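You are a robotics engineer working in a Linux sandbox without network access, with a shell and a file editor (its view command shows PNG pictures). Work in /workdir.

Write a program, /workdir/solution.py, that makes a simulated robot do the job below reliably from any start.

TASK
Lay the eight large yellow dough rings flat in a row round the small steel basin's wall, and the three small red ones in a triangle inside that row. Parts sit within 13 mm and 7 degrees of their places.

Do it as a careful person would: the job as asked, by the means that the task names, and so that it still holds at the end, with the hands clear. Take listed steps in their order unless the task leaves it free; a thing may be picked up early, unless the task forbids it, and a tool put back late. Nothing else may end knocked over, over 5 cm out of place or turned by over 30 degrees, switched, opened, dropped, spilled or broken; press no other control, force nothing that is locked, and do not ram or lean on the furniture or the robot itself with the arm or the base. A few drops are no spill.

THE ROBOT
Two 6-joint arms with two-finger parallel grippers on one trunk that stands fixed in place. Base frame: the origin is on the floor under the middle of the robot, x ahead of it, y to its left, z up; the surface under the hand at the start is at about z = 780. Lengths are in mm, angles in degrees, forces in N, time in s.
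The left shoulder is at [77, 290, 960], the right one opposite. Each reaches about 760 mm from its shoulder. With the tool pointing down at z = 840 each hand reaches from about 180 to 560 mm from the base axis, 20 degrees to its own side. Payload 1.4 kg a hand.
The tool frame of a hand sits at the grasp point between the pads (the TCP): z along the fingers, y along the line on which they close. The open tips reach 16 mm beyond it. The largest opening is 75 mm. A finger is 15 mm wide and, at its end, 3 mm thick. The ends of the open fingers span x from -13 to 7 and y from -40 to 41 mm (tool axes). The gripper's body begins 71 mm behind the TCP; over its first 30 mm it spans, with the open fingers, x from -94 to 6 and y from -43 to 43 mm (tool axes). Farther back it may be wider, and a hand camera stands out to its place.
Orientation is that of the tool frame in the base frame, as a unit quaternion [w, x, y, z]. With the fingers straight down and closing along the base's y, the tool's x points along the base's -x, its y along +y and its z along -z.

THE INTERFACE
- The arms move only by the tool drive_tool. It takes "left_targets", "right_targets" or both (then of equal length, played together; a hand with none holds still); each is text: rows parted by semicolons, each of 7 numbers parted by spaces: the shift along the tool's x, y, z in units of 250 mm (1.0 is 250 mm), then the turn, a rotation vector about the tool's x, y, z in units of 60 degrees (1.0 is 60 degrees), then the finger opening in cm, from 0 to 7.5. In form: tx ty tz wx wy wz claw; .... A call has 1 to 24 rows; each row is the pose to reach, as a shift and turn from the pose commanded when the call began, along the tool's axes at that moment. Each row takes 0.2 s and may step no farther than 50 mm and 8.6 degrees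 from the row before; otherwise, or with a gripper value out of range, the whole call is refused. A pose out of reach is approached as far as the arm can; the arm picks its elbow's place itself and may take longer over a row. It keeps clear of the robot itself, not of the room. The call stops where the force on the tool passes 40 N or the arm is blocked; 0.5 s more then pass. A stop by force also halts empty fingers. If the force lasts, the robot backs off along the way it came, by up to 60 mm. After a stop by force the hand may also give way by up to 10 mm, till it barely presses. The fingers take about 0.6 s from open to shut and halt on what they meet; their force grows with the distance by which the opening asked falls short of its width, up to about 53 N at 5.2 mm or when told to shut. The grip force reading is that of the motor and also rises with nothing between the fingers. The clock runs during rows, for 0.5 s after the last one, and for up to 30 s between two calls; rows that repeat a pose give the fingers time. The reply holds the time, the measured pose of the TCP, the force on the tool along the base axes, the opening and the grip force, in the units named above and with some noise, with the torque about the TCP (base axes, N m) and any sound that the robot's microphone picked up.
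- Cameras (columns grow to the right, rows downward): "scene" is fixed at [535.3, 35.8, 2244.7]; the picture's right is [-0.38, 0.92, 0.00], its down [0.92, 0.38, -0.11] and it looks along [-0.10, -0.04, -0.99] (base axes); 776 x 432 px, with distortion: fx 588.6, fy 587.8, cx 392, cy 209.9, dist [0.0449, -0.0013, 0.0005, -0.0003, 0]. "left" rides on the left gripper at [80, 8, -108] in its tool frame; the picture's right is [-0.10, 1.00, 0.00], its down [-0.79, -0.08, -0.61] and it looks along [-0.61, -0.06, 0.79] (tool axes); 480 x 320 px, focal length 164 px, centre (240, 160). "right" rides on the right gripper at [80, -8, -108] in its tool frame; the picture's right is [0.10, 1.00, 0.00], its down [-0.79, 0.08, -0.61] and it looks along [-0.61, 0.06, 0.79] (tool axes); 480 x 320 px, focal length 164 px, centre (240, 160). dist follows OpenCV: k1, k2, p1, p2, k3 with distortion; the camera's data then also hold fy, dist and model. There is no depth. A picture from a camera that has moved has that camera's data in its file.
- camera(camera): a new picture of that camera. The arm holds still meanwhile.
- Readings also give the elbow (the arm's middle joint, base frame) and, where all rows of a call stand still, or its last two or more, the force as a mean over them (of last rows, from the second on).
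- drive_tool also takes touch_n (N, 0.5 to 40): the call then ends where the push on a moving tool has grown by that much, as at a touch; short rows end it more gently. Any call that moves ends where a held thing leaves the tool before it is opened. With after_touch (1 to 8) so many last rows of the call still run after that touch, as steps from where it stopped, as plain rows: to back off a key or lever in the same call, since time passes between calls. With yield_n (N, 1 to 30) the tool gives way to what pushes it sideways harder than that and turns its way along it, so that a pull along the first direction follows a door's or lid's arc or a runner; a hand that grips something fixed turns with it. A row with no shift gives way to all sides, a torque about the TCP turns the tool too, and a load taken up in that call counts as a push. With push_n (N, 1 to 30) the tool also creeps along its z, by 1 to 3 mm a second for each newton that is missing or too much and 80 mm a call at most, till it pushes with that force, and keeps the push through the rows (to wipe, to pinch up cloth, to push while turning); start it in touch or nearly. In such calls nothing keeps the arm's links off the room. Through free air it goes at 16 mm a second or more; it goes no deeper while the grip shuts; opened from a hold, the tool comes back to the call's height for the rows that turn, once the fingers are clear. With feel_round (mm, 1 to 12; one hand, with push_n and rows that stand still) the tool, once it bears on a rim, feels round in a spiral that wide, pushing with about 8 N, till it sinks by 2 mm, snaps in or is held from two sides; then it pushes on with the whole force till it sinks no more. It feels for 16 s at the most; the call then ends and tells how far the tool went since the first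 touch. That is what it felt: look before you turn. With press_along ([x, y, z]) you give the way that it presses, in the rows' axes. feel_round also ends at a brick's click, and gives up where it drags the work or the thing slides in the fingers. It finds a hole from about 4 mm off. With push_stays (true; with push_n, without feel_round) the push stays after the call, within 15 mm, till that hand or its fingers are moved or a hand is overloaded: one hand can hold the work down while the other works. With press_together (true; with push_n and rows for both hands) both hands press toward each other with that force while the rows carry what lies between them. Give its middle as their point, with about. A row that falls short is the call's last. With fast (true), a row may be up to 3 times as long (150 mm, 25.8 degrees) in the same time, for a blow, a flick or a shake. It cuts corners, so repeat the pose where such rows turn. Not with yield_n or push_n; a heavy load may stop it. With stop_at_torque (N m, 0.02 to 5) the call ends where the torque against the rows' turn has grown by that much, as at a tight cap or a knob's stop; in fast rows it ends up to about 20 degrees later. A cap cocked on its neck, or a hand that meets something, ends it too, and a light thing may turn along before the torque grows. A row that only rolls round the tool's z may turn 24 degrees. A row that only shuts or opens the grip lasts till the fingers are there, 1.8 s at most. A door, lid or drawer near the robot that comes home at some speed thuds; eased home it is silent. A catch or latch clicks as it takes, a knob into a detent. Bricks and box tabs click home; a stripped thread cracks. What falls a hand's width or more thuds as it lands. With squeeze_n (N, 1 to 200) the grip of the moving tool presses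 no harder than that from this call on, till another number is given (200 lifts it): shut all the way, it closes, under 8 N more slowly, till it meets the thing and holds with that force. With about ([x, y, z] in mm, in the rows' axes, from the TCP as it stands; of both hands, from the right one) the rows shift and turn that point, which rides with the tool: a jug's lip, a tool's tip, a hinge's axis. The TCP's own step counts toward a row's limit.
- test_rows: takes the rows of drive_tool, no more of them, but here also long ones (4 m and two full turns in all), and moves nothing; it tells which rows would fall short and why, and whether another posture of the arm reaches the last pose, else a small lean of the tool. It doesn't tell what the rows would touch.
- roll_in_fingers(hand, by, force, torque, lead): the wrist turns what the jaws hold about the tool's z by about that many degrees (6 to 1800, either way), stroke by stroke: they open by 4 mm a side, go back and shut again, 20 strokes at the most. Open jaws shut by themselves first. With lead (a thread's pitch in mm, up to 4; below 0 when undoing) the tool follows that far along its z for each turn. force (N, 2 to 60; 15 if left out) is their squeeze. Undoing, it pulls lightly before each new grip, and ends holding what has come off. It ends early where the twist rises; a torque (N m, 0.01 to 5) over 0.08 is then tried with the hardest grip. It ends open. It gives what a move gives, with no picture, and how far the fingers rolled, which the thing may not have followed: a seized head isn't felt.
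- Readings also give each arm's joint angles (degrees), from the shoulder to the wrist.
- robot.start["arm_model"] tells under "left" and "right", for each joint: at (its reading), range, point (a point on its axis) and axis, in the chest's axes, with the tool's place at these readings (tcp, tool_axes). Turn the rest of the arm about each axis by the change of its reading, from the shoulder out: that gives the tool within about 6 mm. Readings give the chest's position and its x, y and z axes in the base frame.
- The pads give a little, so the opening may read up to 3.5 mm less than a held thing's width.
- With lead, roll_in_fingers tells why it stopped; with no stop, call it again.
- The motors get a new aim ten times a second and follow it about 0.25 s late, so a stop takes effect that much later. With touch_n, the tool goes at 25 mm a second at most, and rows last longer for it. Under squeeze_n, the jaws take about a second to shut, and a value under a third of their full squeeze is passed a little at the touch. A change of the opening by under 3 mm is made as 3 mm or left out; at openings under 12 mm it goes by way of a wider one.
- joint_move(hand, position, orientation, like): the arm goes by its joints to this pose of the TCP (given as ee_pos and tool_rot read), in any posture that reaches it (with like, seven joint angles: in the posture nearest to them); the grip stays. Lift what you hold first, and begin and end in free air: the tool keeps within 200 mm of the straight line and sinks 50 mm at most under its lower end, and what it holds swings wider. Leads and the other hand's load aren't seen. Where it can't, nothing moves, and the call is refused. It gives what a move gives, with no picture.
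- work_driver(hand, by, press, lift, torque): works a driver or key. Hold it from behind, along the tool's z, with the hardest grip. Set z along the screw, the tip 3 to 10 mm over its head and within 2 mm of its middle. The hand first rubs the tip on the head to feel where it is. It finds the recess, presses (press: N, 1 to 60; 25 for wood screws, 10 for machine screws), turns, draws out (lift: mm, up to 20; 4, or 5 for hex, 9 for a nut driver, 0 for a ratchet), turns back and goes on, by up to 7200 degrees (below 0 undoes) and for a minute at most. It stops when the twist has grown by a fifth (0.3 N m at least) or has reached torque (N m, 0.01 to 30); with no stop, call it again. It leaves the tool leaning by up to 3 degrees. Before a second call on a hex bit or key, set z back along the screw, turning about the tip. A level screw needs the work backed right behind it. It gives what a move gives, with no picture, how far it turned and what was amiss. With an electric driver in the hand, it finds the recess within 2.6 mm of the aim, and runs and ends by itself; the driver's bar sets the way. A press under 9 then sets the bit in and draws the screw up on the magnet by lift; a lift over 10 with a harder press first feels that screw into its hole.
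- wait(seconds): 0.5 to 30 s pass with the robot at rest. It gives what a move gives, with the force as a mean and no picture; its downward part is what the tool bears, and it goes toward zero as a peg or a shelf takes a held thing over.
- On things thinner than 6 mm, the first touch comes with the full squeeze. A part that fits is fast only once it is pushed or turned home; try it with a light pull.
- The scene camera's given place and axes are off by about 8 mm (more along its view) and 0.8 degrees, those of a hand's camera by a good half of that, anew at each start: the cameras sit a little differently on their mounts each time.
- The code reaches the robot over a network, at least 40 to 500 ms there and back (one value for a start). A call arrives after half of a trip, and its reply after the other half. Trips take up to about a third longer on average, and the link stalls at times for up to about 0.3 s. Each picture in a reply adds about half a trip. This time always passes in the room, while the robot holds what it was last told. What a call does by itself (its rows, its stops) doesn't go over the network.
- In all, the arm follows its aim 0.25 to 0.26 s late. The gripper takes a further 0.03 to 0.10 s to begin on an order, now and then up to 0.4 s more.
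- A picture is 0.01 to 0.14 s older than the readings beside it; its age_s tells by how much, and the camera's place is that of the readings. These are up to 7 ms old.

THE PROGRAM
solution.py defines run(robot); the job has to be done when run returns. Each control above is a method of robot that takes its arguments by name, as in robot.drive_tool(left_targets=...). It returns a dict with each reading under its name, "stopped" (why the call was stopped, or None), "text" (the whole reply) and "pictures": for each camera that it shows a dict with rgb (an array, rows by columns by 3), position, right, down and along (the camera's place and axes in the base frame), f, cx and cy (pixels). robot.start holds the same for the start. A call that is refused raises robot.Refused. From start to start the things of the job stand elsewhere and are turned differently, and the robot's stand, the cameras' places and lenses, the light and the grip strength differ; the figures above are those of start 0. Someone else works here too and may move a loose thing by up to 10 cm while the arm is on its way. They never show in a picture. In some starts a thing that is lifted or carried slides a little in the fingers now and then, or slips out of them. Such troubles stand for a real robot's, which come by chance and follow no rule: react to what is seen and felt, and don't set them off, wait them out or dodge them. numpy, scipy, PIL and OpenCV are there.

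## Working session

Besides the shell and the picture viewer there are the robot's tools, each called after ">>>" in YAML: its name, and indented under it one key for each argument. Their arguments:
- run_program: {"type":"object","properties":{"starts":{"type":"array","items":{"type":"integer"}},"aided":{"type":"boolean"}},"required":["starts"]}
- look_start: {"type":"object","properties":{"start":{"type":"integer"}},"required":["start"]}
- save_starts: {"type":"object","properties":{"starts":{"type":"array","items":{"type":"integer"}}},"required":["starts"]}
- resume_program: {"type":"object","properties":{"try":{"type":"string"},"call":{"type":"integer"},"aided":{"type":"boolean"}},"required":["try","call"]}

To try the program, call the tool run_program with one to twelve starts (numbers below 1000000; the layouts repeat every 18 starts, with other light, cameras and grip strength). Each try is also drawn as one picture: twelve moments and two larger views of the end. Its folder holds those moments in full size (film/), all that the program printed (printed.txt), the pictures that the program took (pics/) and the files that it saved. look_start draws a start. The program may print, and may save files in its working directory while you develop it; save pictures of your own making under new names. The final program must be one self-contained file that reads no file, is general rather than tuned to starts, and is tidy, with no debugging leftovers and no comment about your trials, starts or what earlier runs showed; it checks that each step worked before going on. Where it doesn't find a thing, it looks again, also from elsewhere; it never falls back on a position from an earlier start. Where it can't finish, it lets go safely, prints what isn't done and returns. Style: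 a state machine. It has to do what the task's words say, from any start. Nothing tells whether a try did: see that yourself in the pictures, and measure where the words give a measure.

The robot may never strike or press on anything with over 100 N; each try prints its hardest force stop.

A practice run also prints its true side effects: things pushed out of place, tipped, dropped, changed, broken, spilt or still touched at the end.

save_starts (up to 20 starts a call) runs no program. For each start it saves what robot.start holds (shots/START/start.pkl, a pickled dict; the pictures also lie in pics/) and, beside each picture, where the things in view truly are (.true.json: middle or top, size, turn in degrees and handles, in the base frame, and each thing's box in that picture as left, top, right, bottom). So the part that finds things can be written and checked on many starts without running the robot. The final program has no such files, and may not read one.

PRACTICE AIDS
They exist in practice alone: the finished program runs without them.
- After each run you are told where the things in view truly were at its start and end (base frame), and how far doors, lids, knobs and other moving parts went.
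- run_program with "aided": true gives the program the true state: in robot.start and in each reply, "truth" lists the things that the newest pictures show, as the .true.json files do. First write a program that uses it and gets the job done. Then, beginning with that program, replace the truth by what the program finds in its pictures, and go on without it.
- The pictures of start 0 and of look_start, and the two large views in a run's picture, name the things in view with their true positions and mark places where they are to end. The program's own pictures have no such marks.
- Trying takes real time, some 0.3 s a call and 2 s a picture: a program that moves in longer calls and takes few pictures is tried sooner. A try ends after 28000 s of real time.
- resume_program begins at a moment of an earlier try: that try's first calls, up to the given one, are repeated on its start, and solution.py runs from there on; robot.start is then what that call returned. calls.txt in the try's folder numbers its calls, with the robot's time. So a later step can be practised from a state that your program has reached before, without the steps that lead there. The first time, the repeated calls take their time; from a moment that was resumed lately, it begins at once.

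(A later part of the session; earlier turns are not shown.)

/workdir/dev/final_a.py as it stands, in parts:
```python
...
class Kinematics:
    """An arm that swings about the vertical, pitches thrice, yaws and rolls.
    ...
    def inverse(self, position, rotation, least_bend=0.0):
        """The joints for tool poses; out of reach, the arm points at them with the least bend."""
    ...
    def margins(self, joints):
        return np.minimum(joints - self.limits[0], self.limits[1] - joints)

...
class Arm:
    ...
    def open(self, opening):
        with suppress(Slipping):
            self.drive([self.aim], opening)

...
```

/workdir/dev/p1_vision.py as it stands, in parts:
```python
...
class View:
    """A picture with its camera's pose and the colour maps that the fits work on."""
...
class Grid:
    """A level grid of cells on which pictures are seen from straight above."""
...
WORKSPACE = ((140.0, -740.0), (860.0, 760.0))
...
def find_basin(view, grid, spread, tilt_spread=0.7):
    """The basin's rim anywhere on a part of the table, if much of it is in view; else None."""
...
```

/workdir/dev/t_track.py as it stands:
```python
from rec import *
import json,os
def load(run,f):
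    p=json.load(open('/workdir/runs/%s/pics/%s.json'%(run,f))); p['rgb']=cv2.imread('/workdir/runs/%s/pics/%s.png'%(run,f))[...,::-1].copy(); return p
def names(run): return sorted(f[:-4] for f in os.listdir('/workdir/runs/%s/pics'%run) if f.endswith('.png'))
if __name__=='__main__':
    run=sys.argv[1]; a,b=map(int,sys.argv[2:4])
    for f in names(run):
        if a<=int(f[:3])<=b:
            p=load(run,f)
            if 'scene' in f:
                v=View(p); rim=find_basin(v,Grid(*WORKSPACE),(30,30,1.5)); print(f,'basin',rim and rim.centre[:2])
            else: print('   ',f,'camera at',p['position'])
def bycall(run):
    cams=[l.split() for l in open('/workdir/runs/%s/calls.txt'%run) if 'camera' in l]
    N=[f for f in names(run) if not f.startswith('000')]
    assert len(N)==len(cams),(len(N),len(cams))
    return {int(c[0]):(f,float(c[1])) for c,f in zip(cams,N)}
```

```bash
cd /workdir; sed -n 1360,1822p solution.py
```

```text
    if table:
        hand = position[:, None] + np.vstack([corners(BODY), corners(CAMERA)]) @ rotation.swapaxes(1, 2)
        cost += table.grid.look_up(table.others, hand).sum(1)
    best = np.argmin(cost)
    return (position[best], rotation[best]) if np.isfinite(cost[best]) else None


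# ---------------------------------------------------------------------------- the job

State = Enum("State", "SURVEY CALIBRATE SEARCH DECIDE SLIDE APPROACH GRASP CARRY LAY INSPECT RECOVER FINISH DONE")
MOST_VISITS = {State.SURVEY: 90, State.CALIBRATE: 5, State.CARRY: 80, State.RECOVER: 20}
MOST_TRIES = 8                                # for each ring
MOST_SLIDES = 6                               # of the basin
MOST_SEARCHES = 3
STAGES = (26.0, 13.0)                         # on its way down, the hand stops to look at these heights
RELEASE = 4.0                                 # the fingers open so much wider than a ring


def match(seen, known):
    """Pair the things that a hand camera shows with known ones, allowing for a common shift."""
    pairs = [(a, b) for a in seen for b in known if a.kind == b.kind and apart(a.centre, b.centre) < 90]
    if not pairs:
        return []
    shifts = np.array([b.centre - a.centre for a, b in pairs])
    agree = apart(shifts[:, None], shifts) < 15
    best = np.argmax(agree.sum(1) - norm(shifts) / 40)
    return [pair for pair, fits in zip(pairs, agree[best]) if fits]


class Job:
    """The state machine: each state is a method that returns the next state."""

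    def __init__(self, robot):
        self.robot = robot
        self.arms = []
        self.arms += [Arm(robot, side, self.arms) for side in ("left", "right")]
        self.table = None
        self.transfer = None                  # the one under way
        self.rotation = self.target = None    # how and where its ring is to be set down
        self.tried_places = []
        self.searches = 0
        self.doubted = []                     # where a supposed ring was not found, or was of no use
        self.stroke = None                    # how the basin is to be slid
        self.slides = 0
        self.basin_home = None                # where the basin stood before it was first slid
        self.firmer = 0.0                     # by so much the fingers close farther once rings have slipped
        self.calibrated = False

    def run(self):
        state, visits = State.SURVEY, Counter()
        while state is not State.DONE:
            visits[state] += 1
            if visits[state] > MOST_VISITS.get(state, np.inf):
                state = State.FINISH
            try:
                state = getattr(self, state.name.lower())()
            except (Stopped, self.robot.Refused) as reason:
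                print(f"{state.name.lower()} was cut short: {reason}")
                state = State.RECOVER

    # Finding things

    def survey(self):
        """With both arms out of the way, see what lies where."""
        for arm in self.arms:
            arm.park()
            arm.refit()
        for _ in range(3):
            view = View(self.robot.camera(camera="scene")["pictures"]["scene"])
            rim = find_basin(view, Grid(*WORKSPACE), (30, 30, 1.5))
            if rim:
                break
        else:
            rim = next(filter(None, (find_basin(*picture, (30, 30, 5), 3.0) for picture in self.sweep())), None)
        if not rim:
            print("The basin is nowhere to be seen.")
            self.table = None
            return State.FINISH
        table = Table(view, at_height(rim.centre, RIM_Z), self.doubted)
        if self.table:
            table.inherit(self.table)
        self.table = table
        if not self.calibrated:               # it holds only if none of its landmarks was moved meanwhile
            self.calibrated = all(arm.landmarks and all(table.shows(place) for *_, place in arm.landmarks)
                                  for arm in self.arms)
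        return State.DECIDE if self.calibrated else State.CALIBRATE

    def sweep(self):
        """Hand camera pictures of all the table within reach, each with a grid for its middle."""
        for roll in np.array([-60, 60]) * (1 - 0.3 * self.searches):
            for arm in self.arms:
                inward = -np.sign(arm.kinematics.base[1])
                for azimuth, radius in ((-35, 330), (5, 240), (0, 380), (0, 550), (30, 570), (35, 430), (50, 300)):
                    point = at_height(arm.kinematics.base + radius * heading(inward * azimuth), TABLE_Z)
                    pose = viewpoint(arm, self.table, point, inward * roll)
                    if pose:
                        arm.travel(*pose)
                        yield arm.look(), Grid(point - 260, point + 260)
                arm.park()

    def search(self):
        """Look with the hand cameras for rings that the scene camera doesn't show."""
        table = self.table
        for view, grid in self.sweep():
            for ring in find_rings(view, grid, table.resting, (30, 30, 8), 30.0):
                known = table.ring_at(ring.kind, ring.centre, ring.width / 2 + 3)
                sure = ring.quality > SURE + 0.1 * table.holds(ring.centre)       # the steel mirrors rings
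                from_above = angle_between(unit(view.position - ring.centre), UP) < 50
                if sure and from_above and table.lacks(ring.kind) and not known:
                    table.seat(ring, ring.normal)
                    table.rings.append(replace(ring, sightings=[]))
            if not any(map(table.lacks, COUNT)):
                break
        self.searches += 1
        return State.SURVEY

    def calibrate(self):
        """Learn how each arm's readings and camera sit in the scene camera's frame."""
        table = self.table
        for arm in self.arms:
            arm.forget()
            own = [ring.centre for ring in table.rings if ring.centre[1] * arm.kinematics.base[1] > 0]
            middle = np.mean(own, 0) if own else at_height(arm.kinematics.base + (380, 0, 0), BOARD_Z)
            between = (middle + table.basin) / 2
            aims = [(table.basin, 0), (middle, -60), (middle, 60), (between, 0), (table.basin, 60), (table.basin, -60)]
            for count, (point, roll) in enumerate(aims + [(between, -50), (between, 50)]):
                pose = viewpoint(arm, table, point, roll)
                if not pose or (count >= len(aims) and arm.knows_fingertips()):
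                    continue
                if arm.opening < 75.0:
                    arm.open(75.0)
                arm.travel(*pose)
                view = arm.look()
                if not arm.knows_fingertips():
                    arm.sight_fingertips(view)
                    arm.fit_mount()
                self.take_bearings(arm, view, point)
            arm.park()
        return State.SURVEY

    def take_bearings(self, arm, view, point, least=1):
        """Refit an arm's frame to all that its view shows round a point; tells whether that was enough."""
        table, grid = self.table, Grid(point - 230, point + 230)
        seen = [*find_rings(view, grid, table.resting, (30, 30, 30), 15.0), find_basin(view, grid, (30, 30, 30), 5.0)]
        pairs = match(list(filter(None, seen)), table.rings + [Ring("steel", table.basin)])
        if len(pairs) >= least:
            for thing, known in pairs:
                arm.note(view, thing, known.centre)
                if thing.kind == "steel" and thing.quality > 0.55:
                    arm.note_level(view, thing, known.centre)
            arm.refit()
        return len(pairs) >= least

    def look(self, arm):
        """A hand camera's picture, and the basin's rim if it is seen near its known place."""
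        view, basin = arm.look(), self.table.basin
        rim = apart(view.position, basin) < 260 and locate_basin(view, basin, (6, 6, 3))
        if not rim or apart(rim.centre, basin) > 18:
            return view, None
        view.allow_for_glare(rim.centre)
        return view, rim

    # Choosing

    def decide(self):
        """Choose what to do next: the yellow row first, then the red triangle, then the basin's way back."""
        table = self.table
        if any(map(table.is_doubtful, table.rings)):
            return State.INSPECT
        unfinished = list(filter(table.free_places, COUNT))
        state = next(filter(None, map(self.next_step, unfinished)), None)
        if state:
            return state
        if unfinished and self.searches < MOST_SEARCHES:
            for ring in [ring for ring in table.rings if not table.is_placed(ring)]:
                if ring.guessed or not table.holds(ring.centre):
                    self.doubted.append(ring.centre)
                    table.rings.remove(ring)
            return State.SEARCH
        if self.basin_home is not None and apart(table.basin, self.basin_home) > 42:
            if self.may_slide(np.outer([1.0, 0.85, 0.7], self.basin_home - table.basin)):
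                return State.SLIDE
        return State.FINISH

    def next_step(self, kind):
        """The state that brings the rings of a kind on, those astray in the basin first; or None."""
        table, places = self.table, self.table.free_places(kind)
        loose = [ring for ring in table.rings
                 if ring.kind == kind and not table.is_placed(ring) and ring.tries < MOST_TRIES]
        strays = [ring for ring in loose if table.holds(ring.centre)]
        outside = [ring for ring in loose if ring not in strays]
        if farthest(self.arms, np.array(places)) > REACH and self.may_slide(shifts_into_reach(self.arms, table)):
            return State.SLIDE
        if any(self.may_free(ring) for ring in outside if len(ring.failed) > 1):
            return State.SLIDE
        choices = [([ring], place) for ring in strays for place in places + [None]]
        choices += [(outside, place) for place in places if outside]
        for rings, place in choices:
            if place is None or table.roomiest(kind, place, rings[0])[1] > -3:
                self.transfer = plan_transfer(self.arms, table, rings, place)
                if self.transfer:
                    return State.APPROACH
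        if any(map(self.may_free, outside)):
            return State.SLIDE
        if table.lacks(kind) and not self.searches:
            return State.SEARCH
        return State.DECIDE if loose and self.make_room(kind, places[0]) else None

    def may_slide(self, shifts):
        """Plan the stroke for the first of these shifts of the basin that can be made; tells whether there is one."""
        strokes = (plan_slide(self.arms, self.table, shift) for shift in shifts if self.slides < MOST_SLIDES)
        self.stroke = next(filter(None, strokes), None)
        return self.stroke is not None

    def may_free(self, ring):
        """Plan to slide the basin away from a ring that it hems in; tells whether that is to be done."""
        return (apart(ring.centre, self.table.basin) < HEMMED_IN
                and self.may_slide(shifts_clear_of(self.arms, self.table, ring)))

    def make_room(self, kind, place):
        """Mark the placed ring that crowds a place most for laying anew; tells whether there is one."""
        gaps = self.table.gaps(kind, place)[1:]
        crowding = [(gap, ring) for gap, ring in zip(gaps, self.table.rings)
                    if gap < 0 and self.table.is_placed(ring) and ring.tries < MOST_TRIES]
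        if crowding:
            ring = min(crowding, key=lambda entry: entry[0])[1]
            ring.faulty = ring.examined = True
        return bool(crowding)

    def slide(self):
        """With open fingers, slide the basin over the table by its wall."""
        (arm, rotation, (start, end)), basin = self.stroke, self.table.basin
        self.slides += 1
        if self.basin_home is None:
            self.basin_home = basin
        arm.open(SLIDING_OPENING)
        arm.hover(basin + 80 * unit(start - basin), rotation)
        view, rim = self.look(arm)
        if rim:
            arm.anchor(view, rim, basin)
            arm.hover(start, rotation)
            arm.lower(start, rotation)
            arm.follow([arm.solve(point, rotation) for point in (end, end + 10 * unit(start - end))], 6.0)
            arm.rise()
        return State.SURVEY

    # Picking up

    def approach(self):
        """Hover over the ring and see how it lies; plan anew where that is not as was thought."""
        arm, ring = self.transfer.arm, self.transfer.ring
        ring.tries += 1
        arm.open(approach_opening(self.table, ring))
        for attempt in range(4):
            grip, normal, height = self.transfer.grip, ring.normal, ring.centre[2]
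            arm.hover(grip.position, grip.rotation)
            view, _ = self.look(arm)
            seen = locate_ring(view, ring, 15.0, (10, 10, 5), 25.0)
            if not seen:
                if attempt == 0 and self.take_bearings(arm, view, ring.centre, 2):
                    continue
                self.doubted.append(ring.centre)
                if ring.guessed:
                    self.table.rings.remove(ring)
                self.note_failure()
                break
            self.table.seat(ring, seen.normal)
            if ring.tilt < 45:
                arm.note(view, seen, ring.centre)
            arm.anchor(view, seen, ring.centre)
            ring.sightings = [(view, ring.centre)] + seen.sightings[1:]
            if angle_between(normal, ring.normal) < 6 and abs(height - ring.centre[2]) < 2:
                return State.GRASP
            transfer = plan_transfer([arm], self.table, [ring], self.transfer.place)
            if not transfer:
                if not plan_transfer(self.arms, self.table, [ring], self.transfer.place):
                    self.note_failure()
                    ring.examined = False     # a pose that no hand could take is more likely seen amiss
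                break
            self.transfer = transfer
        return State.SURVEY

    def note_failure(self):
        """Make the next try at this ring measure it anew and come from another side."""
        ring = self.transfer.ring
        ring.failed.append(self.transfer.grip.rotation[:, 0])
        ring.examined = ring.faulty
        ring.sightings = []

    def grasp(self):
        """Lower the fingers on both sides of the ring, close them lightly and lift it."""
        arm, ring, grip = self.transfer.arm, self.transfer.ring, self.transfer.grip
        if self.straddle() and arm.take(ring.in_tool(grip.position, grip.rotation), GRIP[ring.kind] - self.firmer):
            self.table.rings.remove(ring)
            self.tried_places = []
            arm.refit()
            arm.rise()
            if arm.check_held(self.look(arm)[0]):
                return State.CARRY
            self.table.rings.append(ring)
            self.firmer = min(self.firmer + 0.4, 1.2)
            low = grip.position + STAGES[-1] * upward(grip.rotation)
            arm.lower(low, grip.rotation)     # in case it is held after all
        self.note_failure()
        arm.let_go(approach_opening(self.table, ring))
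        return State.SURVEY

    def straddle(self):
        """Bring the open fingers down by sight; tells whether the ring now lies between them."""
        arm, ring, grip = self.transfer.arm, self.transfer.ring, self.transfer.grip
        sighted, miss = False, 0.0
        for count, height in enumerate(STAGES + STAGES[-1:]):
            if count == len(STAGES) and miss < 4:
                break
            arm.lower(grip.position + height * upward(grip.rotation), grip.rotation)
            view, _ = self.look(arm)
            seen = locate_ring(view, ring, 15.0, (6, 6, 3), 8.0)
            if seen:
                arm.anchor(view, seen, ring.centre)
                sighted, miss = True, apart(seen.centre, ring.centre)
        if not sighted:
            return False
        flat = ring.tilt < 10
        touched = arm.touch_down(grip.position, grip.rotation, 4.0 if flat else 1.0)
        if arm.pose()[0][2] > grip.position[2] + 7:       # a finger stands on something
            return False
        if flat and touched:
            arm.note_touch(ring.centre[2] - TUBE)
        return True

    # Setting down

    def carry(self):
        """Bring the ring over its place."""
        arm, place = self.transfer.arm, self.transfer.place
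        self.rotation = plan_drop(arm, self.table, place)
        if self.rotation is None:
            return self.divert()
        arm.hover(arm.over(place, self.rotation, 0), self.rotation)
        return self.line_up() or State.LAY

    def line_up(self):
        """Look at the held ring, its place and its neighbours, and choose the very point.

        Returns None if all is well, else the state to go on with.
        """
        arm, place, table = self.transfer.arm, self.transfer.place, self.table
        view, rim = self.look(arm)
        if not arm.check_held(view):
            return self.give_up_ring()
        if rim and table.holds(place):
            if rim.quality > 0.35:
                arm.note(view, rim, table.basin)
            arm.anchor(view, rim, table.basin)
        seen = find_rings(view, Grid(place - 100, place + 100), table.resting, (6, 6, 1.5), 5.0)
        unmoved = [ring for ring in seen if table.holds(ring.centre) and table.ring_at(ring.kind, ring.centre, 5)]
        if table.holds(place) and not rim and not unmoved:
            table.balked.append((place, self.rotation[:, 0]))
            return self.divert()
        table.take_in(seen)
        self.target, gap = table.roomiest(arm.held.kind, place)
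        return None if gap > -4 else self.divert()

    def give_up_ring(self):
        """The ring is neither seen nor felt: open the fingers low down, in case it is there after all."""
        arm = self.transfer.arm
        print(f"A {arm.held.kind} ring seems to have left the fingers.")
        self.firmer = min(self.firmer + 0.4, 1.2)
        arm.lower(arm.over(self.transfer.place, self.rotation, STAGES[-1] + 3), self.rotation)
        arm.let_go(arm.held.width + RELEASE)
        return State.SURVEY

    def divert(self):
        """The place can't be used: head for a spare spot on a board instead."""
        transfer, table = self.transfer, self.table
        transfer.arm.rise()
        self.tried_places.append(transfer.place)
        spots = [spot for spot in table.spare_spots(transfer.ring.kind) if not table.holds(spot)
                 and all(apart(spot, tried) > 30 for tried in self.tried_places)]
        if not spots:
            self.put_back()
            return State.SURVEY
        transfer.place = min(spots, key=lambda spot: apart(spot, transfer.ring.centre))
        transfer.arm.refit()
        return State.CARRY

    def lay(self):
        """Lower the ring by sight, set it down and let go."""
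        arm, rotation = self.transfer.arm, self.rotation
        for height in STAGES:
            arm.lower(arm.over(self.target, rotation, height), rotation)
            instead = self.line_up()
            if instead:
                return instead
        arm.touch_down(arm.over(self.target, rotation, 0), rotation, 3.0)
        self.table.rings.append(Ring(arm.held.kind, self.target, tries=self.transfer.ring.tries))
        arm.let_go(arm.held.width + RELEASE)
        return State.SURVEY

    def put_back(self):
        """Set the held ring down where it was taken from."""
        arm, grip = self.transfer.arm, self.transfer.grip
        arm.refit()
        arm.hover(grip.position, grip.rotation)
        arm.touch_down(grip.position, grip.rotation, 0.0)
        arm.let_go(arm.held.width + RELEASE)

    # Checking

    def inspect(self):
        """See from several sides whether the rings that lie close to something lie flat."""
        table = self.table
        rings = list(filter(table.is_doubtful, table.rings))
        middle = np.mean([ring.centre for ring in rings], 0)
        arm = min(self.arms, key=lambda arm: apart(arm.kinematics.base, middle))
        views = []
        for pose in filter(None, (viewpoint(arm, table, middle, roll, 235.0) for roll in (-70, 0, 70))):
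            arm.travel(*pose)
            view, rim = self.look(arm)
            if rim:
                arm.anchor(view, rim, table.basin)
                views.append(view)
        for ring in rings:
            ring.examined = True
            seen = list(filter(None, (locate_ring(view, ring, 7.5, (5, 5, 3), 5.0) for view in views)))
            if ring.guessed and not seen:
                table.rings.remove(ring)
            if len(seen) > 1:
                normal = fit_outline(ring.kind, [one.sightings[0] for one in seen], UP, (5, 5, 3), 20.0)[1]
                if angle_between(normal, UP) > 6:
                    ring.faulty = True
                    table.seat(ring, normal)
        return State.SURVEY

    def recover(self):
        """After a stop: get clear, and lay aside any ring that is held."""
        for arm in self.arms:
            if arm.held:
                return self.divert()
            if not arm.parked:
                arm.rise()
        return State.SURVEY

    def finish(self):
        """Leave the hands empty and clear, and say what is not done."""
        for arm in self.arms:
            try:
                if arm.held:
                    self.put_back()
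                arm.park()
            except (Stopped, self.robot.Refused) as reason:
                print(f"The {arm.side} hand could not be brought clear: {reason}")
        missing = {kind: len(self.table.free_places(kind)) if self.table else count for kind, count in COUNT.items()}
        for kind, count in missing.items():
            if count:
                print(f"Not done: {count} of the {COUNT[kind]} {kind} rings are not flat in their places.")
        if not any(missing.values()):
            print("All rings lie in their places.")
        return State.DONE


def run(robot):
    Job(robot).run()
```

```bash
cd /workdir; sed -n '1,3p;200,296p' runs/055_start1038/calls.txt | cut -c1-170
```

```text
1 2.8 s drive_tool
2 4.2 s joint_move
3 7.2 s drive_tool
200 380.6 s drive_tool
201 381.7 s drive_tool
202 383.5 s drive_tool
203 389.0 s drive_tool
204 390.6 s drive_tool
205 392.6 s joint_move
206 392.8 s camera
207 396.9 s drive_tool
208 402.3 s drive_tool
209 407.7 s drive_tool
210 410.2 s drive_tool
211 410.3 s camera
212 412.1 s drive_tool
213 412.2 s camera
214 414.2 s drive_tool
215 414.3 s camera
216 415.7 s drive_tool
217 418.4 s drive_tool
218 419.6 s drive_tool
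219 420.6 s drive_tool
220 421.9 s drive_tool
221 422.9 s drive_tool
222 424.8 s drive_tool
223 424.9 s camera
224 430.5 s drive_tool
225 436.1 s drive_tool
226 440.1 s drive_tool
227 440.3 s camera
228 442.4 s drive_tool
229 443.4 s drive_tool
230 445.2 s drive_tool
231 450.7 s drive_tool
232 452.3 s drive_tool
233 454.1 s joint_move
234 454.2 s camera
235 458.0 s drive_tool
236 463.5 s drive_tool
237 465.7 s drive_tool
238 465.8 s camera
239 467.8 s drive_tool
240 467.9 s camera
241 469.9 s drive_tool
242 470.0 s camera
243 471.4 s drive_tool
244 473.5 s drive_tool
245 474.5 s drive_tool
246 475.4 s drive_tool
247 476.4 s drive_tool
248 478.2 s drive_tool
249 478.4 s camera
250 483.8 s drive_tool
251 483.9 s camera
252 486.0 s drive_tool
253 486.1 s camera
254 488.1 s drive_tool
255 488.3 s camera
256 489.9 s drive_tool
257 491.9 s drive_tool
258 493.0 s drive_tool
259 494.8 s drive_tool
260 500.2 s drive_tool
261 501.6 s drive_tool
262 503.6 s joint_move
263 503.8 s camera
264 507.5 s drive_tool
265 512.9 s drive_tool
266 518.5 s drive_tool
267 520.8 s drive_tool
268 520.9 s camera
269 522.7 s drive_tool
270 522.8 s camera
271 524.6 s drive_tool
272 524.7 s camera
273 526.1 s drive_tool
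274 528.7 s drive_tool
275 530.0 s drive_tool
276 531.0 s drive_tool
277 531.8 s drive_tool
278 532.8 s drive_tool
279 534.7 s drive_tool
280 534.8 s camera
281 540.4 s drive_tool
282 545.8 s drive_tool
283 550.0 s drive_tool
284 550.2 s camera
285 552.5 s drive_tool
286 553.5 s drive_tool
287 555.6 s drive_tool
288 561.0 s drive_tool
289 562.6 s drive_tool
290 564.4 s joint_move
291 564.5 s camera
292 568.2 s drive_tool
293 573.6 s drive_tool
294 577.9 s drive_tool
295 578.0 s camera
296 582.1 s drive_tool
```

```bash
cd /workdir/dev; cat rec.py | head -40; cat mont.py; cat > t_tmp.py <<'E'
from t_track import *
np.set_printoptions(precision=1,suppress=True)
run='055_start1038'
B=bycall(run)
for c,(f,t) in B.items():
    p=load(run,f)
    if 'scene' in f:
        v=View(p); rim=find_basin(v,Grid(*WORKSPACE),(30,30,1.5)); print(c,t,f,'basin',rim and rim.centre[:2])
    elif 200<=c<=296 or 390<=c<=425 or 508<=c<=540:
        ax=np.array([p['right'],p['down'],p['along']]).T
        s=1 if 'left' in f else -1
        M=np.array([[-0.10*s,1,0],[-0.79,-0.08*s,-0.61],[-0.61,-0.06*s,0.79]]).T
        R=ax@np.linalg.inv(M); tcp=np.array(p['position'])-R@np.array([80,8*s,-108])
        print('     ',c,t,f,'tcp',tcp,'z',R[:,2].round(2),'x',R[:,0].round(2))
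E
python3 t_tmp.py
```

```text
from mont import *
import glob
exec(''.join(open(f).read() for f in ('p0_head.py','p1_vision.py','p2_arm.py','p3_plan.py')))
np.set_printoptions(precision=1,suppress=True,linewidth=190)
def dbg(*a): pass
dbg_held=dbg
def looks(runs,pred=lambda l:True):
    for run in runs:
        rec=pickle.load(open('/tmp/rec_%s.pkl'%run,'rb')); st,log=pickle.load(open('/workdir/runs/%s/log.pkl'%run,'rb'))
        k,c=rec['off']
        for l in rec['looks']:
            if not pred(l): continue
            r=log[l['call']][2]; T=r.get('truth'); T=T.get('things',T) if isinstance(T,dict) else T
            def off(p): z=k*complex(p[0],p[1])+c; return np.array([z.real,z.imag,p[2]])
            l.update(run=run,pic=r['pictures'][l['side']],truth=[(x['name'],np.array(x['centre']),off(x['centre']),x.get('tilt'),x) for x in T or [] if 'centre' in x and ('dough ring' in x['name'] or 'small steel basin' in x['name'])],squeeze=log[l['call']-1][2].get(l['side']+'_gripper_force'),start=st)
            l['R']=l['axes']@l['mount_axes'].T; l['p']=l['position']-l['R']@l['mount']
            yield l
def view_of(l,hide=True):
    v=View(l['pic']); v.position,v.axes=l['position'].copy(),l['axes'].copy(); w=l['width']
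    parts=[corners(((-30,9),np.array([-1,1])*max(48,w/2+28),(-100,-66)))]
    for side in (-1,1): parts+=[finger(w,side)[:11],finger(w,side)[10:]]
    if hide:
        for part in parts: v.hide(l['p']+part@l['R'].T)
    return v
def draw(im,v,pts,col,S,o=(0,0)):
    for p in v.project(pts):
        if np.isfinite(p).all() and abs(p).max()<5000: cv2.circle(im,(int((p[0]+.5-o[0])*S),int((p[1]+.5-o[1])*S)),1,col,-1)
RUNS=sorted(f[9:-4] for f in glob.glob('/tmp/rec_*.pkl'))
import sys,pickle,numpy as np,cv2
def montage(imgs,cols,path='/tmp/m0.png',labels=None):
    h=max(i.shape[0] for i in imgs);w=max(i.shape[1] for i in imgs);rows=-(-len(imgs)//cols)
    W=np.zeros((h*rows,w*cols,3),np.uint8)
    for k,i in enumerate(imgs):
        y,x=divmod(k,cols);i=np.ascontiguousarray(i)
        if labels: cv2.putText(i,str(labels[k]),(3,14),0,0.5,(255,255,255),1)
        W[y*h:y*h+i.shape[0],x*w:x*w+i.shape[1]]=i
    cv2.imwrite(path,W[...,::-1])
def crop(im,x0,y0,x1,y1,s): return cv2.resize(im[y0:y1,x0:x1],None,fx=s,fy=s,interpolation=cv2.INTER_CUBIC)
5 9.3 006_scene basin [ 590.4 -154.9]
69 134.0 087_scene basin [ 590.4 -155. ]
81 164.1 102_scene basin [ 529.2 -185.4]
90 186.9 113_scene basin [ 529.2 -185.3]
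118 235.7 145_scene basin [ 529.2 -185.3]
147 285.9 177_scene basin [ 529.2 -185.3]
176 336.4 209_scene basin [ 529.3 -185.4]
206 392.8 241_scene basin [ 529.3 -185.4]
      211 410.3 246_right tcp [500.8  29.8 856.1] z [ 0.4 -0.2 -0.9] x [ 0.9 -0.3  0.4]
      213 412.2 248_right tcp [492.6  34.6 828.5] z [ 0.3 -0.2 -0.9] x [ 0.9 -0.3  0.4]
      215 414.3 251_right tcp [497.9  29.2 818.1] z [ 0.3 -0.2 -0.9] x [ 0.9 -0.3  0.4]
      223 424.9 259_right tcp [496.8  36.7 861.9] z [ 0.4 -0.2 -0.9] x [ 0.9 -0.3  0.4]
      227 440.3 264_right tcp [ 574.7 -150.3  866.1] z [-0.   0.2 -1. ] x [0.3 0.9 0.2]
234 454.2 271_scene basin [ 528.  -189.1]
      238 465.8 275_left tcp [474.7 337.4 858.1] z [ 0.  0. -1.] x [-0.9 -0.3 -0. ]
      240 467.9 277_left tcp [466.8 343.4 831.7] z [ 0.   0.1 -1. ] x [-0.9 -0.3 -0. ]
      242 470.0 279_left tcp [467.8 343.5 818. ] z [ 0.  0. -1.] x [-0.9 -0.3 -0. ]
      249 478.4 287_left tcp [468.5 342.8 858.4] z [ 0.  0. -1.] x [-0.9 -0.3 -0. ]
      251 483.9 289_left tcp [483.8  40.9 857.4] z [ 0.  0. -1.] x [-0.2 -1.  -0. ]
      253 486.1 291_left tcp [486.4  40.6 830. ] z [ 0.  0. -1.] x [-0.2 -1.  -0. ]
      255 488.3 293_left tcp [485.7  40.7 818.1] z [ 0.  0. -1.] x [-0.2 -1.  -0. ]
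263 503.8 302_scene basin [ 528.  -189.1]
      268 520.9 307_right tcp [498.3  26.8 856.1] z [ 0.3 -0.2 -0.9] x [ 0.9 -0.3  0.4]
      270 522.8 309_right tcp [490.7  33.2 829. ] z [ 0.3 -0.2 -0.9] x [ 0.9 -0.3  0.4]
      272 524.7 311_right tcp [496.8  26.9 818.8] z [ 0.3 -0.2 -0.9] x [ 0.9 -0.3  0.4]
      280 534.8 320_right tcp [495.1  31.2 860.1] z [ 0.4 -0.2 -0.9] x [ 0.9 -0.3  0.4]
      284 550.2 324_right tcp [ 568.6 -152.8  856.5] z [-0.   0.2 -1. ] x [0.3 0.9 0.2]
291 564.5 332_scene basin [ 526.9 -198.1]
      295 578.0 336_right tcp [ 479.6 -140.2  860.3] z [-0.2  0.1 -1. ] x [-0.3  0.9  0.2]
325 626.4 368_scene basin [ 526.9 -198.1]
355 678.6 399_scene basin [ 526.9 -198.2]
365 707.3 409_scene basin [ 526.9 -198.2]
395 759.3 440_scene basin [ 526.9 -198.2]
      399 772.9 444_right tcp [483.6  38.  862.2] z [ 0.3  0.2 -0.9] x [-0.8 -0.5 -0.3]
      401 775.1 446_right tcp [494.6  32.3 829.3] z [ 0.3  0.2 -0.9] x [-0.8 -0.5 -0.3]
      403 777.2 448_right tcp [490.3  35.8 818.3] z [ 0.3  0.2 -0.9] x [-0.8 -0.5 -0.3]
      410 787.0 455_right tcp [493.3  30.7 837.9] z [ 0.3  0.2 -0.9] x [-0.8 -0.5 -0.3]
      412 791.1 457_right tcp [ 458.3 -267.5  858.7] z [ 0.2  0.2 -1. ] x [-0.8 -0.6 -0.3]
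      414 793.5 459_right tcp [ 456.5 -281.8  821.9] z [ 0.2  0.2 -1. ] x [-0.8 -0.6 -0.3]
      416 796.1 461_right tcp [ 459.7 -283.3  808.6] z [ 0.2  0.2 -1. ] x [-0.8 -0.6 -0.3]
423 808.8 469_scene basin [ 528.5 -212.4]
452 860.7 499_scene basin [ 528.4 -212.5]
482 914.4 530_scene basin [ 528.4 -212.5]
512 967.0 561_scene basin [ 528.5 -212.5]
      516 980.7 565_right tcp [487.1  36.3 865.2] z [ 0.3  0.2 -0.9] x [-0.8 -0.4 -0.3]
      518 983.0 567_right tcp [497.9  32.1 832.4] z [ 0.3  0.2 -0.9] x [-0.8 -0.4 -0.3]
      520 985.1 569_right tcp [493.5  36.9 819.1] z [ 0.3  0.2 -0.9] x [-0.8 -0.4 -0.3]
      528 996.1 577_right tcp [498.5  32.7 840.8] z [ 0.3  0.1 -0.9] x [-0.8 -0.4 -0.3]
      530 1000.1 579_right tcp [ 432.6 -230.2  856.4] z [ 0.2 -0.1 -1. ] x [-0.9  0.3 -0.3]
536 1010.1 585_scene basin [ 543.9 -292.6]
      539 1020.2 588_right tcp [ 522.2 -314.5  873.4] z [ 0.4 -0.  -0.9] x [-0.2  1.  -0.1]
546 1037.8 595_scene basin [ 543.9 -292.6]
576 1089.3 625_scene basin [ 543.9 -292.6]
609 1152.3 659_scene basin [ 543.9 -292.6]
642 1215.6 693_scene basin [ 541.6 -292.6]
652 1244.2 703_scene basin [ 541.6 -292.6]
682 1297.6 733_scene basin [ 541.6 -292.6]
710 1347.3 761_scene basin [ 541.6 -292.5]
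741 1403.5 792_scene basin [ 541.5 -292.5]
753 1440.0 804_scene basin [ 593.3 -153.3]
```

```bash
cd /workdir/dev; cat p5_dbg.py; cat build.sh; cat show.py; sed -n '396,424p;513,537p' ../runs/055_start1038/calls.txt | tr '\n' ';'; ls ../runs | tail -30 | tr '\n' ' '; cat ../runs/055_start1038/pics/455_right.json
```

```text
# ---- development wrapper
import pickle, time, traceback
np.set_printoptions(precision=1, suppress=True, linewidth=200)
LIMIT = 2000
_L = {"log": [], "truth": {}, "clock": 0.0, "f": None, "t0": time.time()}

def dbg(*a):
    if _L["f"] is None: _L["f"] = open("dbg.txt", "w")
    if a and a[0] == "==": a = a + ("t=%.0f call=%d" % (_L["clock"], len(_L["log"])),)
    print(*a, file=_L["f"], flush=True)

def _true(kind, point):
    """True ring nearest to a table-frame point; returns it with its centre in the table frame."""
    off = _L.get("off")
    c = [x for x in _L["truth"].get("last", []) if "dough ring" in x["name"] and kind in x["name"]]
    if off is None or not c: return None
    x = min(c, key=lambda x: apart(off(np.array(x["centre"])), point))
    return off(np.array(x["centre"])), x["tilt"]

def dbg_table(t):
    T = _L["truth"].get("last", [])
    s = ""
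    b = [x for x in T if "small steel basin" in x["name"]]
    if b:
        b = np.array(b[0]["centre"]); d = at_height(t.basin - b, 0)
        B = np.array([x["centre"] for x in T if "dough ring" in x["name"]]); A = np.array([r.centre for r in t.rings])
        if "off" not in _L:
            D = apart(A[:, None], B + d); j = D.argmin(1); ok = D.min(1) < 25
            za, zb = A[ok, 0] + 1j * A[ok, 1], B[j[ok], 0] + 1j * B[j[ok], 1]
            k = np.linalg.lstsq(np.c_[zb, np.ones(len(zb))], za, rcond=None)[0]
            _L["off"] = lambda p: np.array([(k[0] * (p[0] + 1j * p[1]) + k[1]).real, (k[0] * (p[0] + 1j * p[1]) + k[1]).imag, p[2]])
            dbg("  scene scale %.4f turn %.2f" % (abs(k[0]), np.angle(k[0], deg=True)))
        s = "basin err %s TRUE " % (t.basin - _L["off"](b))[:2] + " ".join("r%.1f/a%.0f/z%.1f/t%.0f" % (apart(c, b), bearing(c - b), c[2], x["tilt"]) for x in T if "dough ring" in x["name"] for c in [np.array(x["centre"])] if apart(c, b) < 119)
    if _L.get("laid") and "off" in _L:
        kind, target, R, b0 = _L.pop("laid"); x = _true(kind, target)
        if x: dbg("  LAYERR", kind, "basin" if apart(target, b0) < 119 else "board", (x[0] - target) @ R, "tilt %.0f" % x[1], "basin moved %.1f" % apart(b0, t.basin))
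    dbg("  table", t.basin[:2], len(t.rings), "placed", sum(map(t.is_placed, t.rings)), "phase", {k: round(float(v)) for k, v in t.phase.items()}, s)
    dbg("   in basin", " ".join("r%.1f/a%.0f%s" % (apart(r.centre, t.basin), bearing(r.centre - t.basin), "F" * r.faulty) for r in t.rings if t.holds(r.centre)))

def dbg_transfer(t, place):
    a = t.arm; j = a.solve(t.grip.position, t.grip.rotation); w = (a.kinematics.gearing @ j + a.kinematics.zero)[3:]
    dbg("  transfer", a.side, t.ring.kind, t.ring.centre, "tilt %.0f" % t.ring.tilt, "->", t.place, "" if place is None or place is t.place else "RELAY", "cost %.1f" % t.cost, "slant %.0f" % np.degrees(np.arcsin(t.grip.normal[0])), "wrist", w, "tries", t.ring.tries)

def dbg_drop(arm, t, place, R):
    j = arm.solve(arm.over(place, R, 0), R); w = (arm.kinematics.gearing @ j + arm.kinematics.zero)[3:]
    dbg("  drop wrist", w, "closing vs radial %.0f" % ((bearing(R[:, 1]) - bearing(place - t.basin) + 90) % 180 - 90), "back vs inward %.0f" % angle_between(unit(at_height(R[:, 0], 0)), unit(at_height(place - t.basin, 0))), "ring tilt %.0f" % arm.held.carried(np.zeros(3), R).tilt, "clear wall %.1f rings %.1f" % _clear(arm, t, place, R))

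def _clear(arm, t, place, R):
    p = arm.over(place, R, 0); pts = p + np.vstack([finger(GRIP[arm.held.kind], s).reshape(-1, 3) for s in (-1, 1)]) @ R.T
    return t.wall_distance(pts).min(), min([r.distance(pts).min() for r in t.rings] + [99])

def dbg_seen(tag, arm, ring, seen):
    x = _true(ring.kind, ring.centre)
    dbg(" ", tag, "NONE" if seen is None else "d %s tilt %.0f dir %.0f q %.2f" % (seen.centre - ring.centre, seen.tilt, bearing(seen.normal), seen.quality), "guess tilt %.0f dir %.0f" % (ring.tilt, bearing(ring.normal)), "" if x is None else "true d %s tilt %.0f" % (x[0] - ring.centre, x[1]))

def dbg_held(arm, g, seen):
    p, R = arm.pose(); h = seen.in_tool(p, R) if seen else None
    x = _true(g.kind, g.carried(p, R).centre)
    dbg("  held", g.centre, np.degrees(np.arcsin(g.normal[:2])), "->", "NONE" if h is None else "d %s %s q %.2f" % (h.centre - g.centre, np.degrees(np.arcsin(h.normal[:2]) - np.arcsin(g.normal[:2])), seen.quality), "sq %.1f w %.1f" % (arm.squeeze, arm.width), "exp tilt %.0f" % g.carried(p, R).tilt, "" if x is None else "true d %s tilt %.0f" % ((x[0] - p) @ R - g.centre, x[1]))

def dbg_neighbours(t, seen):
    out = []
    for r in seen:
        x = _true(r.kind, r.centre); k = t.ring_at(r.kind, r.centre, 12)
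        out.append("%s%s q%.1f" % ("NEW" if k is None else "", r.centre - (x[0] if x else k.centre if k else 0), r.quality))
    if out: dbg("  near", *out)

def dbg_inspect(t, ring, seen, normal):
    x = _true(ring.kind, ring.centre)
    dbg("  inspect", ring.kind, "n", len(seen), "tilt %.1f" % angle_between(normal, UP), "single", np.array([s.tilt for s in seen]), "q", np.array([s.quality * 10 for s in seen]), "gaps", np.sort(t.gaps(ring.kind, ring.centre, ring))[:2], "" if x is None else "true tilt %.1f" % x[1])

def dbg_laid(job):
    _L["laid"] = (job.transfer.ring.kind, job.target.copy(), job.rotation, job.table.basin.copy())

class _Spy:
    def __init__(self, robot):
        self._r, self.start, self.Refused = robot, robot.start, robot.Refused
    def __getattr__(self, name):
        def call(**kw):
            r = getattr(self._r, name)(**kw)
            _L["clock"] = r.get("clock", _L["clock"])
            if r.get("truth"):
                T = r["truth"]; _L["truth"]["last"] = T.get("things", T) if isinstance(T, dict) else T
            _L["log"].append((name, kw, r))
            if _L["clock"] > LIMIT: raise KeyError("dev limit")
            if r.get("stopped"): dbg("  STOPPED", name, r["stopped"][:90])
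            return r
        return call

INJECT = True
class _Faulty(Job):
    """Practice only: injects faults."""
    def __init__(self, robot):
        super().__init__(robot)
        self.rng = np.random.default_rng(int(abs(sum(robot.start["left_ee_pos"]) * 1000 + sum(robot.start["right_ee_pos"]) * 77)))
        self.left = 2; self.last = None; self.shove = 99
        if False:
            find, blind, rng = globals()["find_rings"], [], self.rng
            def hiding(view, *a):
                rings = find(view, *a)
                if view.lens.any():
                    if not blind: blind.append(rings[rng.integers(len(rings))].centre); dbg("INJECT blind", blind[0])
                    rings = [r for r in rings if apart(r.centre, blind[0]) > 15]
                return rings
            globals()["find_rings"] = hiding
    def decide(self):
        if sum(map(self.table.is_placed, self.table.rings)) >= self.shove:
            self.shove = 99; sh = self.rng.permutation(SHIFTS[(norm(SHIFTS) > 35) & (norm(SHIFTS) < 65) & (abs(SHIFTS[:, 1]) > 20)])
            sh = sh[farthest(self.arms, self.table.places("yellow") + sh[:, None]) < REACH]
            if self.may_slide(sh): dbg("INJECT slide"); return State.SLIDE
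        return super().decide()
    def wanted(self, p):
        n = sum(self.table.holds(r.centre) for r in self.table.rings)
        ok = self.left and self.last is not self.transfer.ring and self.table.holds(self.transfer.place) and n >= 2 and self.rng.random() < p
        if ok: self.left -= 1; self.last = self.transfer.ring
        return ok
    def carry(self):
        arm, place = self.transfer.arm, self.transfer.place
        R = plan_drop(arm, self.table, place)
        out = unit(at_height(place - self.table.basin, 0)) * self.rng.choice([self.rng.uniform(12, 32), self.rng.uniform(42, 62)])
        if R is not None and np.isfinite(arm.strain(at_height(arm.over(place, R, 0) + 1.2 * out, TRAVEL_Z + arm.overhang(R)), R)) and self.wanted(0.4):
            part = 1.0
            p0, R0 = arm.pose(); goal = arm.solve(at_height(arm.over(place, R, 0) + out + np.r_[self.rng.normal(0, 2, 2), 0], TRAVEL_Z + arm.overhang(R)), R)
            path = arm.kinematics.between(arm.joints, goal)
            arm.follow([path[min(int(np.arccos(1 - 2 * part) / np.pi * len(path)), len(path) - 1)]])
            o = arm.opening; arm.open(o + 6); arm.open(o)
            dbg("INJECT drop part %.2f" % part, arm.pose()[0], "r %.0f" % apart(arm.pose()[0], self.table.basin))
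        return super().carry()
    def line_up(self):
        instead = super().line_up()
        if not instead and self.transfer.arm.pose()[0][2] < 822 and self.wanted(0.0):
            d = self.rng.uniform(7, 14) * heading(self.rng.uniform(0, 360)); self.target = self.target + d
            dbg("INJECT offset", d)
        return instead

def run(robot):
    try:
        _L["job"] = (_Faulty if INJECT else Job)(_Spy(robot)); _L["job"].run()
    except Exception:
        dbg(traceback.format_exc()); print(traceback.format_exc()[-300:])
    finally:
        print("clock %.0f calls %d real %.0f" % (_L["clock"], len(_L["log"]), time.time() - _L["t0"]))
        pickle.dump((robot.start, _L["log"]), open("log.pkl", "wb"))
#!/bin/bash
cd /workdir/dev
if [ "$1" = final ]; then cat p0_head.py p1_vision.py p2_arm.py p3_plan.py p4_job.py | grep -v '#DBG' > ../solution.py
else cat p0_head.py p1_vision.py p2_arm.py p3_plan.py p4_job.py p5_dbg.py > ../solution.py; fi
python -m py_compile ../solution.py && wc -l ../solution.py
import pickle,numpy as np,sys
from scipy.spatial.transform import Rotation as Ro
np.set_printoptions(precision=1,suppress=True,linewidth=220)
def show(run,a,b):
    st,log=pickle.load(open('../runs/%s/log.pkl'%run,'rb'))
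    for i in range(a,b):
        n,k,r=log[i]
        if n!='drive_tool': print(i,n,k.get('camera',k.get('hand'))); continue
        s='left' if 'left_targets' in k else 'right'
        rows=np.array([x.split() for x in k[s+'_targets'].split(';')],float); R=Ro.from_quat(np.roll(r[s+'_tool_rot'],-1)).as_matrix()
        print(i,s[0],len(rows),R@rows[-1,:3]*250,'w%.1f'%(rows[-1,6]*10),r[s+'_ee_pos'],r[s+'_wrist_force'],np.delete(r[s+'_joint angles'],2),r[s+'_gripper_width'],r[s+'_gripper_force'],(r['stopped'] or '')[:16],(r['stopped'] or '')[30:55],[l for l in r['text'].split('\n') if not l.startswith(('left','right','clock','chest','stopped'))])
if __name__=='__main__': show(sys.argv[1],int(sys.argv[2]),int(sys.argv[3]))
396 762.5 s drive_tool;397 767.9 s drive_tool;398 772.8 s drive_tool;399 772.9 s camera;400 775.0 s drive_tool;401 775.1 s camera;402 777.1 s drive_tool;403 777.2 s camera;404 778.6 s drive_tool;405 781.5 s drive_tool;406 782.5 s drive_tool;407 783.9 s drive_tool;408 784.8 s drive_tool;409 786.9 s drive_tool;410 787.0 s camera;411 791.0 s drive_tool;412 791.1 s camera;413 793.4 s drive_tool;414 793.5 s camera;415 796.0 s drive_tool;416 796.1 s camera;417 798.0 s drive_tool;418 800.7 s drive_tool;419 801.5 s drive_tool;420 803.5 s drive_tool;421 807.0 s drive_tool;422 808.6 s joint_move;423 808.8 s camera;424 813.0 s drive_tool;513 970.6 s drive_tool;514 976.0 s drive_tool;515 980.6 s drive_tool;516 980.7 s camera;517 982.9 s drive_tool;518 983.0 s camera;519 985.0 s drive_tool;520 985.1 s camera;521 986.5 s drive_tool;522 989.1 s drive_tool;523 990.4 s drive_tool;524 991.6 s drive_tool;525 992.9 s drive_tool;526 994.0 s drive_tool;527 996.0 s drive_tool;528 996.1 s camera;529 1000.0 s drive_tool;530 1000.1 s camera;531 1002.2 s drive_tool;532 1003.3 s drive_tool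;533 1005.1 s drive_tool;534 1008.1 s drive_tool;535 1009.9 s joint_move;536 1010.1 s camera;537 1016.9 s drive_tool;049_start724 049_start727 050_start727 051_start727 052_start727 053_start727 054_start1008 054_start1009 054_start1010 054_start1011 054_start1012 054_start1013 054_start1014 054_start1015 054_start1016 054_start1017 054_start1018 054_start1019 055_start1020 055_start1021 055_start1022 055_start1023 055_start1024 055_start1025 055_start1026 055_start1027 055_start1028 055_start1034 055_start1035 055_start1038 {"position": [405.9, -35.9, 915.7], "right": [-0.6224, 0.7821, -0.0311], "down": [0.4236, 0.3699, 0.8269], "along": [0.6582, 0.5015, -0.5615], "f": 164.0, "cx": 240.0, "cy": 160.0, "age_s": 0.023}
```

```bash
cd /workdir/dev; cat > t_tmp.py <<'E'
from t_track import *
import pickle
run='055_start1038'
B=bycall(run)
st=None
for d in sorted(glob.glob('/workdir/shots/*/start.pkl'))[:1]: st=pickle.load(open(d,'rb'))
K={s:Kinematics(st,s) for s in ('left','right')}
print(K['right'].limits, K['right'].base)
for c,(f,t) in B.items():
    if 'scene' in f or not (200<=c<=296 or 390<=c<=425 or 508<=c<=540): continue
    p=load(run,f); side=f[4:]
    ax=np.array([p['right'],p['down'],p['along']]).T
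    p0=load(run,[n for n in names(run) if n=='000_'+side][0])
    s=1 if 'left' in f else -1
    M=Rotation.from_matrix(np.array([[-0.10*s,1,0],[-0.79,-0.08*s,-0.61],[-0.61,-0.06*s,0.79]]).T).as_matrix()
    R=Rotation.from_matrix(ax).as_matrix()@M.T; tcp=np.array(p['position'])-R@np.array([80,8*s,-108])
    k=K[side]; j=k.inverse(tcp,R)
    print(c,f,'tcp',tcp,'j',j,'marg',k.margins(j))
E
python3 t_tmp.py
```

```text
[[-148.   -88.    20.8  -88.     2.  -118. ]
 [ 173.   118.   175.    88.   178.   118. ]] [  60.1 -300.     0. ]
211 246_right tcp [500.6  29.9 856.2] j [  47.7   61.    48.3   65.   113.5 -113.7] marg [125.3  57.   27.6  23.   64.5   4.3]
213 248_right tcp [492.3  34.7 828.6] j [  48.7   62.2   52.2   60.6  113.6 -112.7] marg [124.3  55.8  31.5  27.4  64.4   5.3]
215 251_right tcp [497.7  29.3 818.2] j [  47.9   63.1   53.    58.9  113.7 -113.1] marg [125.1  54.9  32.2  29.1  64.3   4.9]
223 259_right tcp [496.5  36.8 862. ] j [  48.6   61.1   47.    66.1  114.1 -113.1] marg [124.4  56.9  26.2  21.9  63.9   4.9]
227 264_right tcp [ 574.6 -150.6  866.2] j [  7.9  62.9  38.1  77.7  76.6 114. ] marg [155.9  55.1  17.3  10.3  74.6   4. ]
238 275_left tcp [475.  337.5 858.3] j [-5.5 45.2 69.1 64.7 92.5 12.3] marg [142.5  72.8  48.4  23.3  85.5 105.7]
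240 277_left tcp [467.  343.5 831.9] j [-6.3 45.5 74.8 59.2 92.7 12. ] marg [141.7  72.5  54.1  28.8  85.3 106. ]
242 279_left tcp [468.  343.6 818.2] j [-6.4 46.7 76.1 56.7 92.4 11.7] marg [141.6  71.3  55.3  31.3  85.6 106.3]
249 287_left tcp [468.7 343.  858.6] j [-6.4 43.2 72.5 62.8 92.1 11.8] marg [141.6  74.8  51.7  25.2  85.9 106.2]
251 289_left tcp [483.8  41.2 857.6] j [ 27.1  53.8  53.8  72.7  91.8 105.2] marg [145.9  64.2  33.1  15.3  86.2  12.8]
253 291_left tcp [486.4  40.9 830.2] j [ 27.2  55.4  57.   67.7  92.4 104.9] marg [145.8  62.6  36.2  20.3  85.6  13.1]
255 293_left tcp [485.7  40.9 818.3] j [ 27.2  56.5  57.7  66.5  92.3 104.9] marg [145.8  61.5  36.9  21.5  85.7  13.1]
268 307_right tcp [498.   27.  856.2] j [  47.6   59.5   51.1   63.6  113.3 -113.5] marg [125.4  58.5  30.3  24.4  64.7   4.5]
270 309_right tcp [490.5  33.3 829.1] j [  48.7   61.3   53.8   59.8  113.4 -112.4] marg [124.3  56.7  33.1  28.2  64.6   5.6]
272 311_right tcp [496.5  27.  818.9] j [  47.8   62.    55.    57.8  113.6 -113.3] marg [125.2  56.   34.2  30.2  64.4   4.7]
280 320_right tcp [494.8  31.3 860.1] j [  48.4   58.9   51.7   63.2  114.  -113.1] marg [124.6  59.1  30.9  24.8  64.    4.9]
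284 324_right tcp [ 568.5 -153.   856.7] j [  7.6  62.8  40.4  77.1  76.4 113.7] marg [155.6  55.2  19.6  10.9  74.4   4.3]
295 336_right tcp [ 479.7 -140.5  860.4] j [12.  54.2 55.6 78.7 80.9 80.3] marg [160.   63.8  34.8   9.3  78.9  37.7]
399 444_right tcp [483.8  38.1 862.5] j [38.7 60.5 40.2 59.4 91.5  4.2] marg [134.3  57.5  19.5  28.6  86.5 113.8]
401 446_right tcp [494.8  32.3 829.6] j [37.5 62.4 44.  53.5 91.5  4.4] marg [135.5  55.6  23.3  34.5  86.5 113.6]
403 448_right tcp [490.5  35.8 818.6] j [38.1 62.8 45.8 51.7 91.6  4. ] marg [134.9  55.2  25.   36.3  86.4 114. ]
410 455_right tcp [493.5  30.8 838.2] j [37.4 65.3 36.3 60.3 91.3  4.1] marg [135.6  52.7  15.5  27.7  86.7 113.9]
412 457_right tcp [ 458.4 -267.4  858.9] j [  3.4  29.6  94.2  44.8  78.5 -33.9] marg [151.4  88.4  73.4  43.2  76.5  84.1]
414 459_right tcp [ 456.6 -281.7  822.2] j [  1.3  32.8  98.2  38.5  77.9 -36.1] marg [149.3  85.2  76.8  49.5  75.9  81.9]
416 461_right tcp [ 459.9 -283.2  808.8] j [  1.   34.3  99.2  35.4  77.7 -36.3] marg [149.   83.7  75.8  52.6  75.7  81.7]
516 565_right tcp [487.2  36.4 865.5] j [38.7 60.6 39.3 59.9 94.2  9.8] marg [134.3  57.4  18.6  28.1  83.8 108.2]
518 567_right tcp [498.1  32.1 832.6] j [37.6 63.  42.2 54.6 93.9 10. ] marg [135.4  55.   21.4  33.4  84.1 108. ]
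520 569_right tcp [493.7  37.  819.4] j [38.2 63.8 43.6 52.9 93.8  9.8] marg [134.8  54.2  22.8  35.1  84.2 108.2]
528 577_right tcp [498.6  32.7 841. ] j [37.6 65.8 34.8 60.3 93.8  9.6] marg [135.4  52.2  14.   27.7  84.2 108.4]
530 579_right tcp [ 432.7 -230.3  856.7] j [ 11.8  25.2 101.5  41.2 100.5  31.3] marg [159.8  92.8  73.5  46.8  77.5  86.7]
539 588_right tcp [ 522.1 -314.8  873.6] j [-7.5 27.3 99.2 28.6 88.2 68.6] marg [140.5  90.7  75.8  59.4  86.2  49.4]
```

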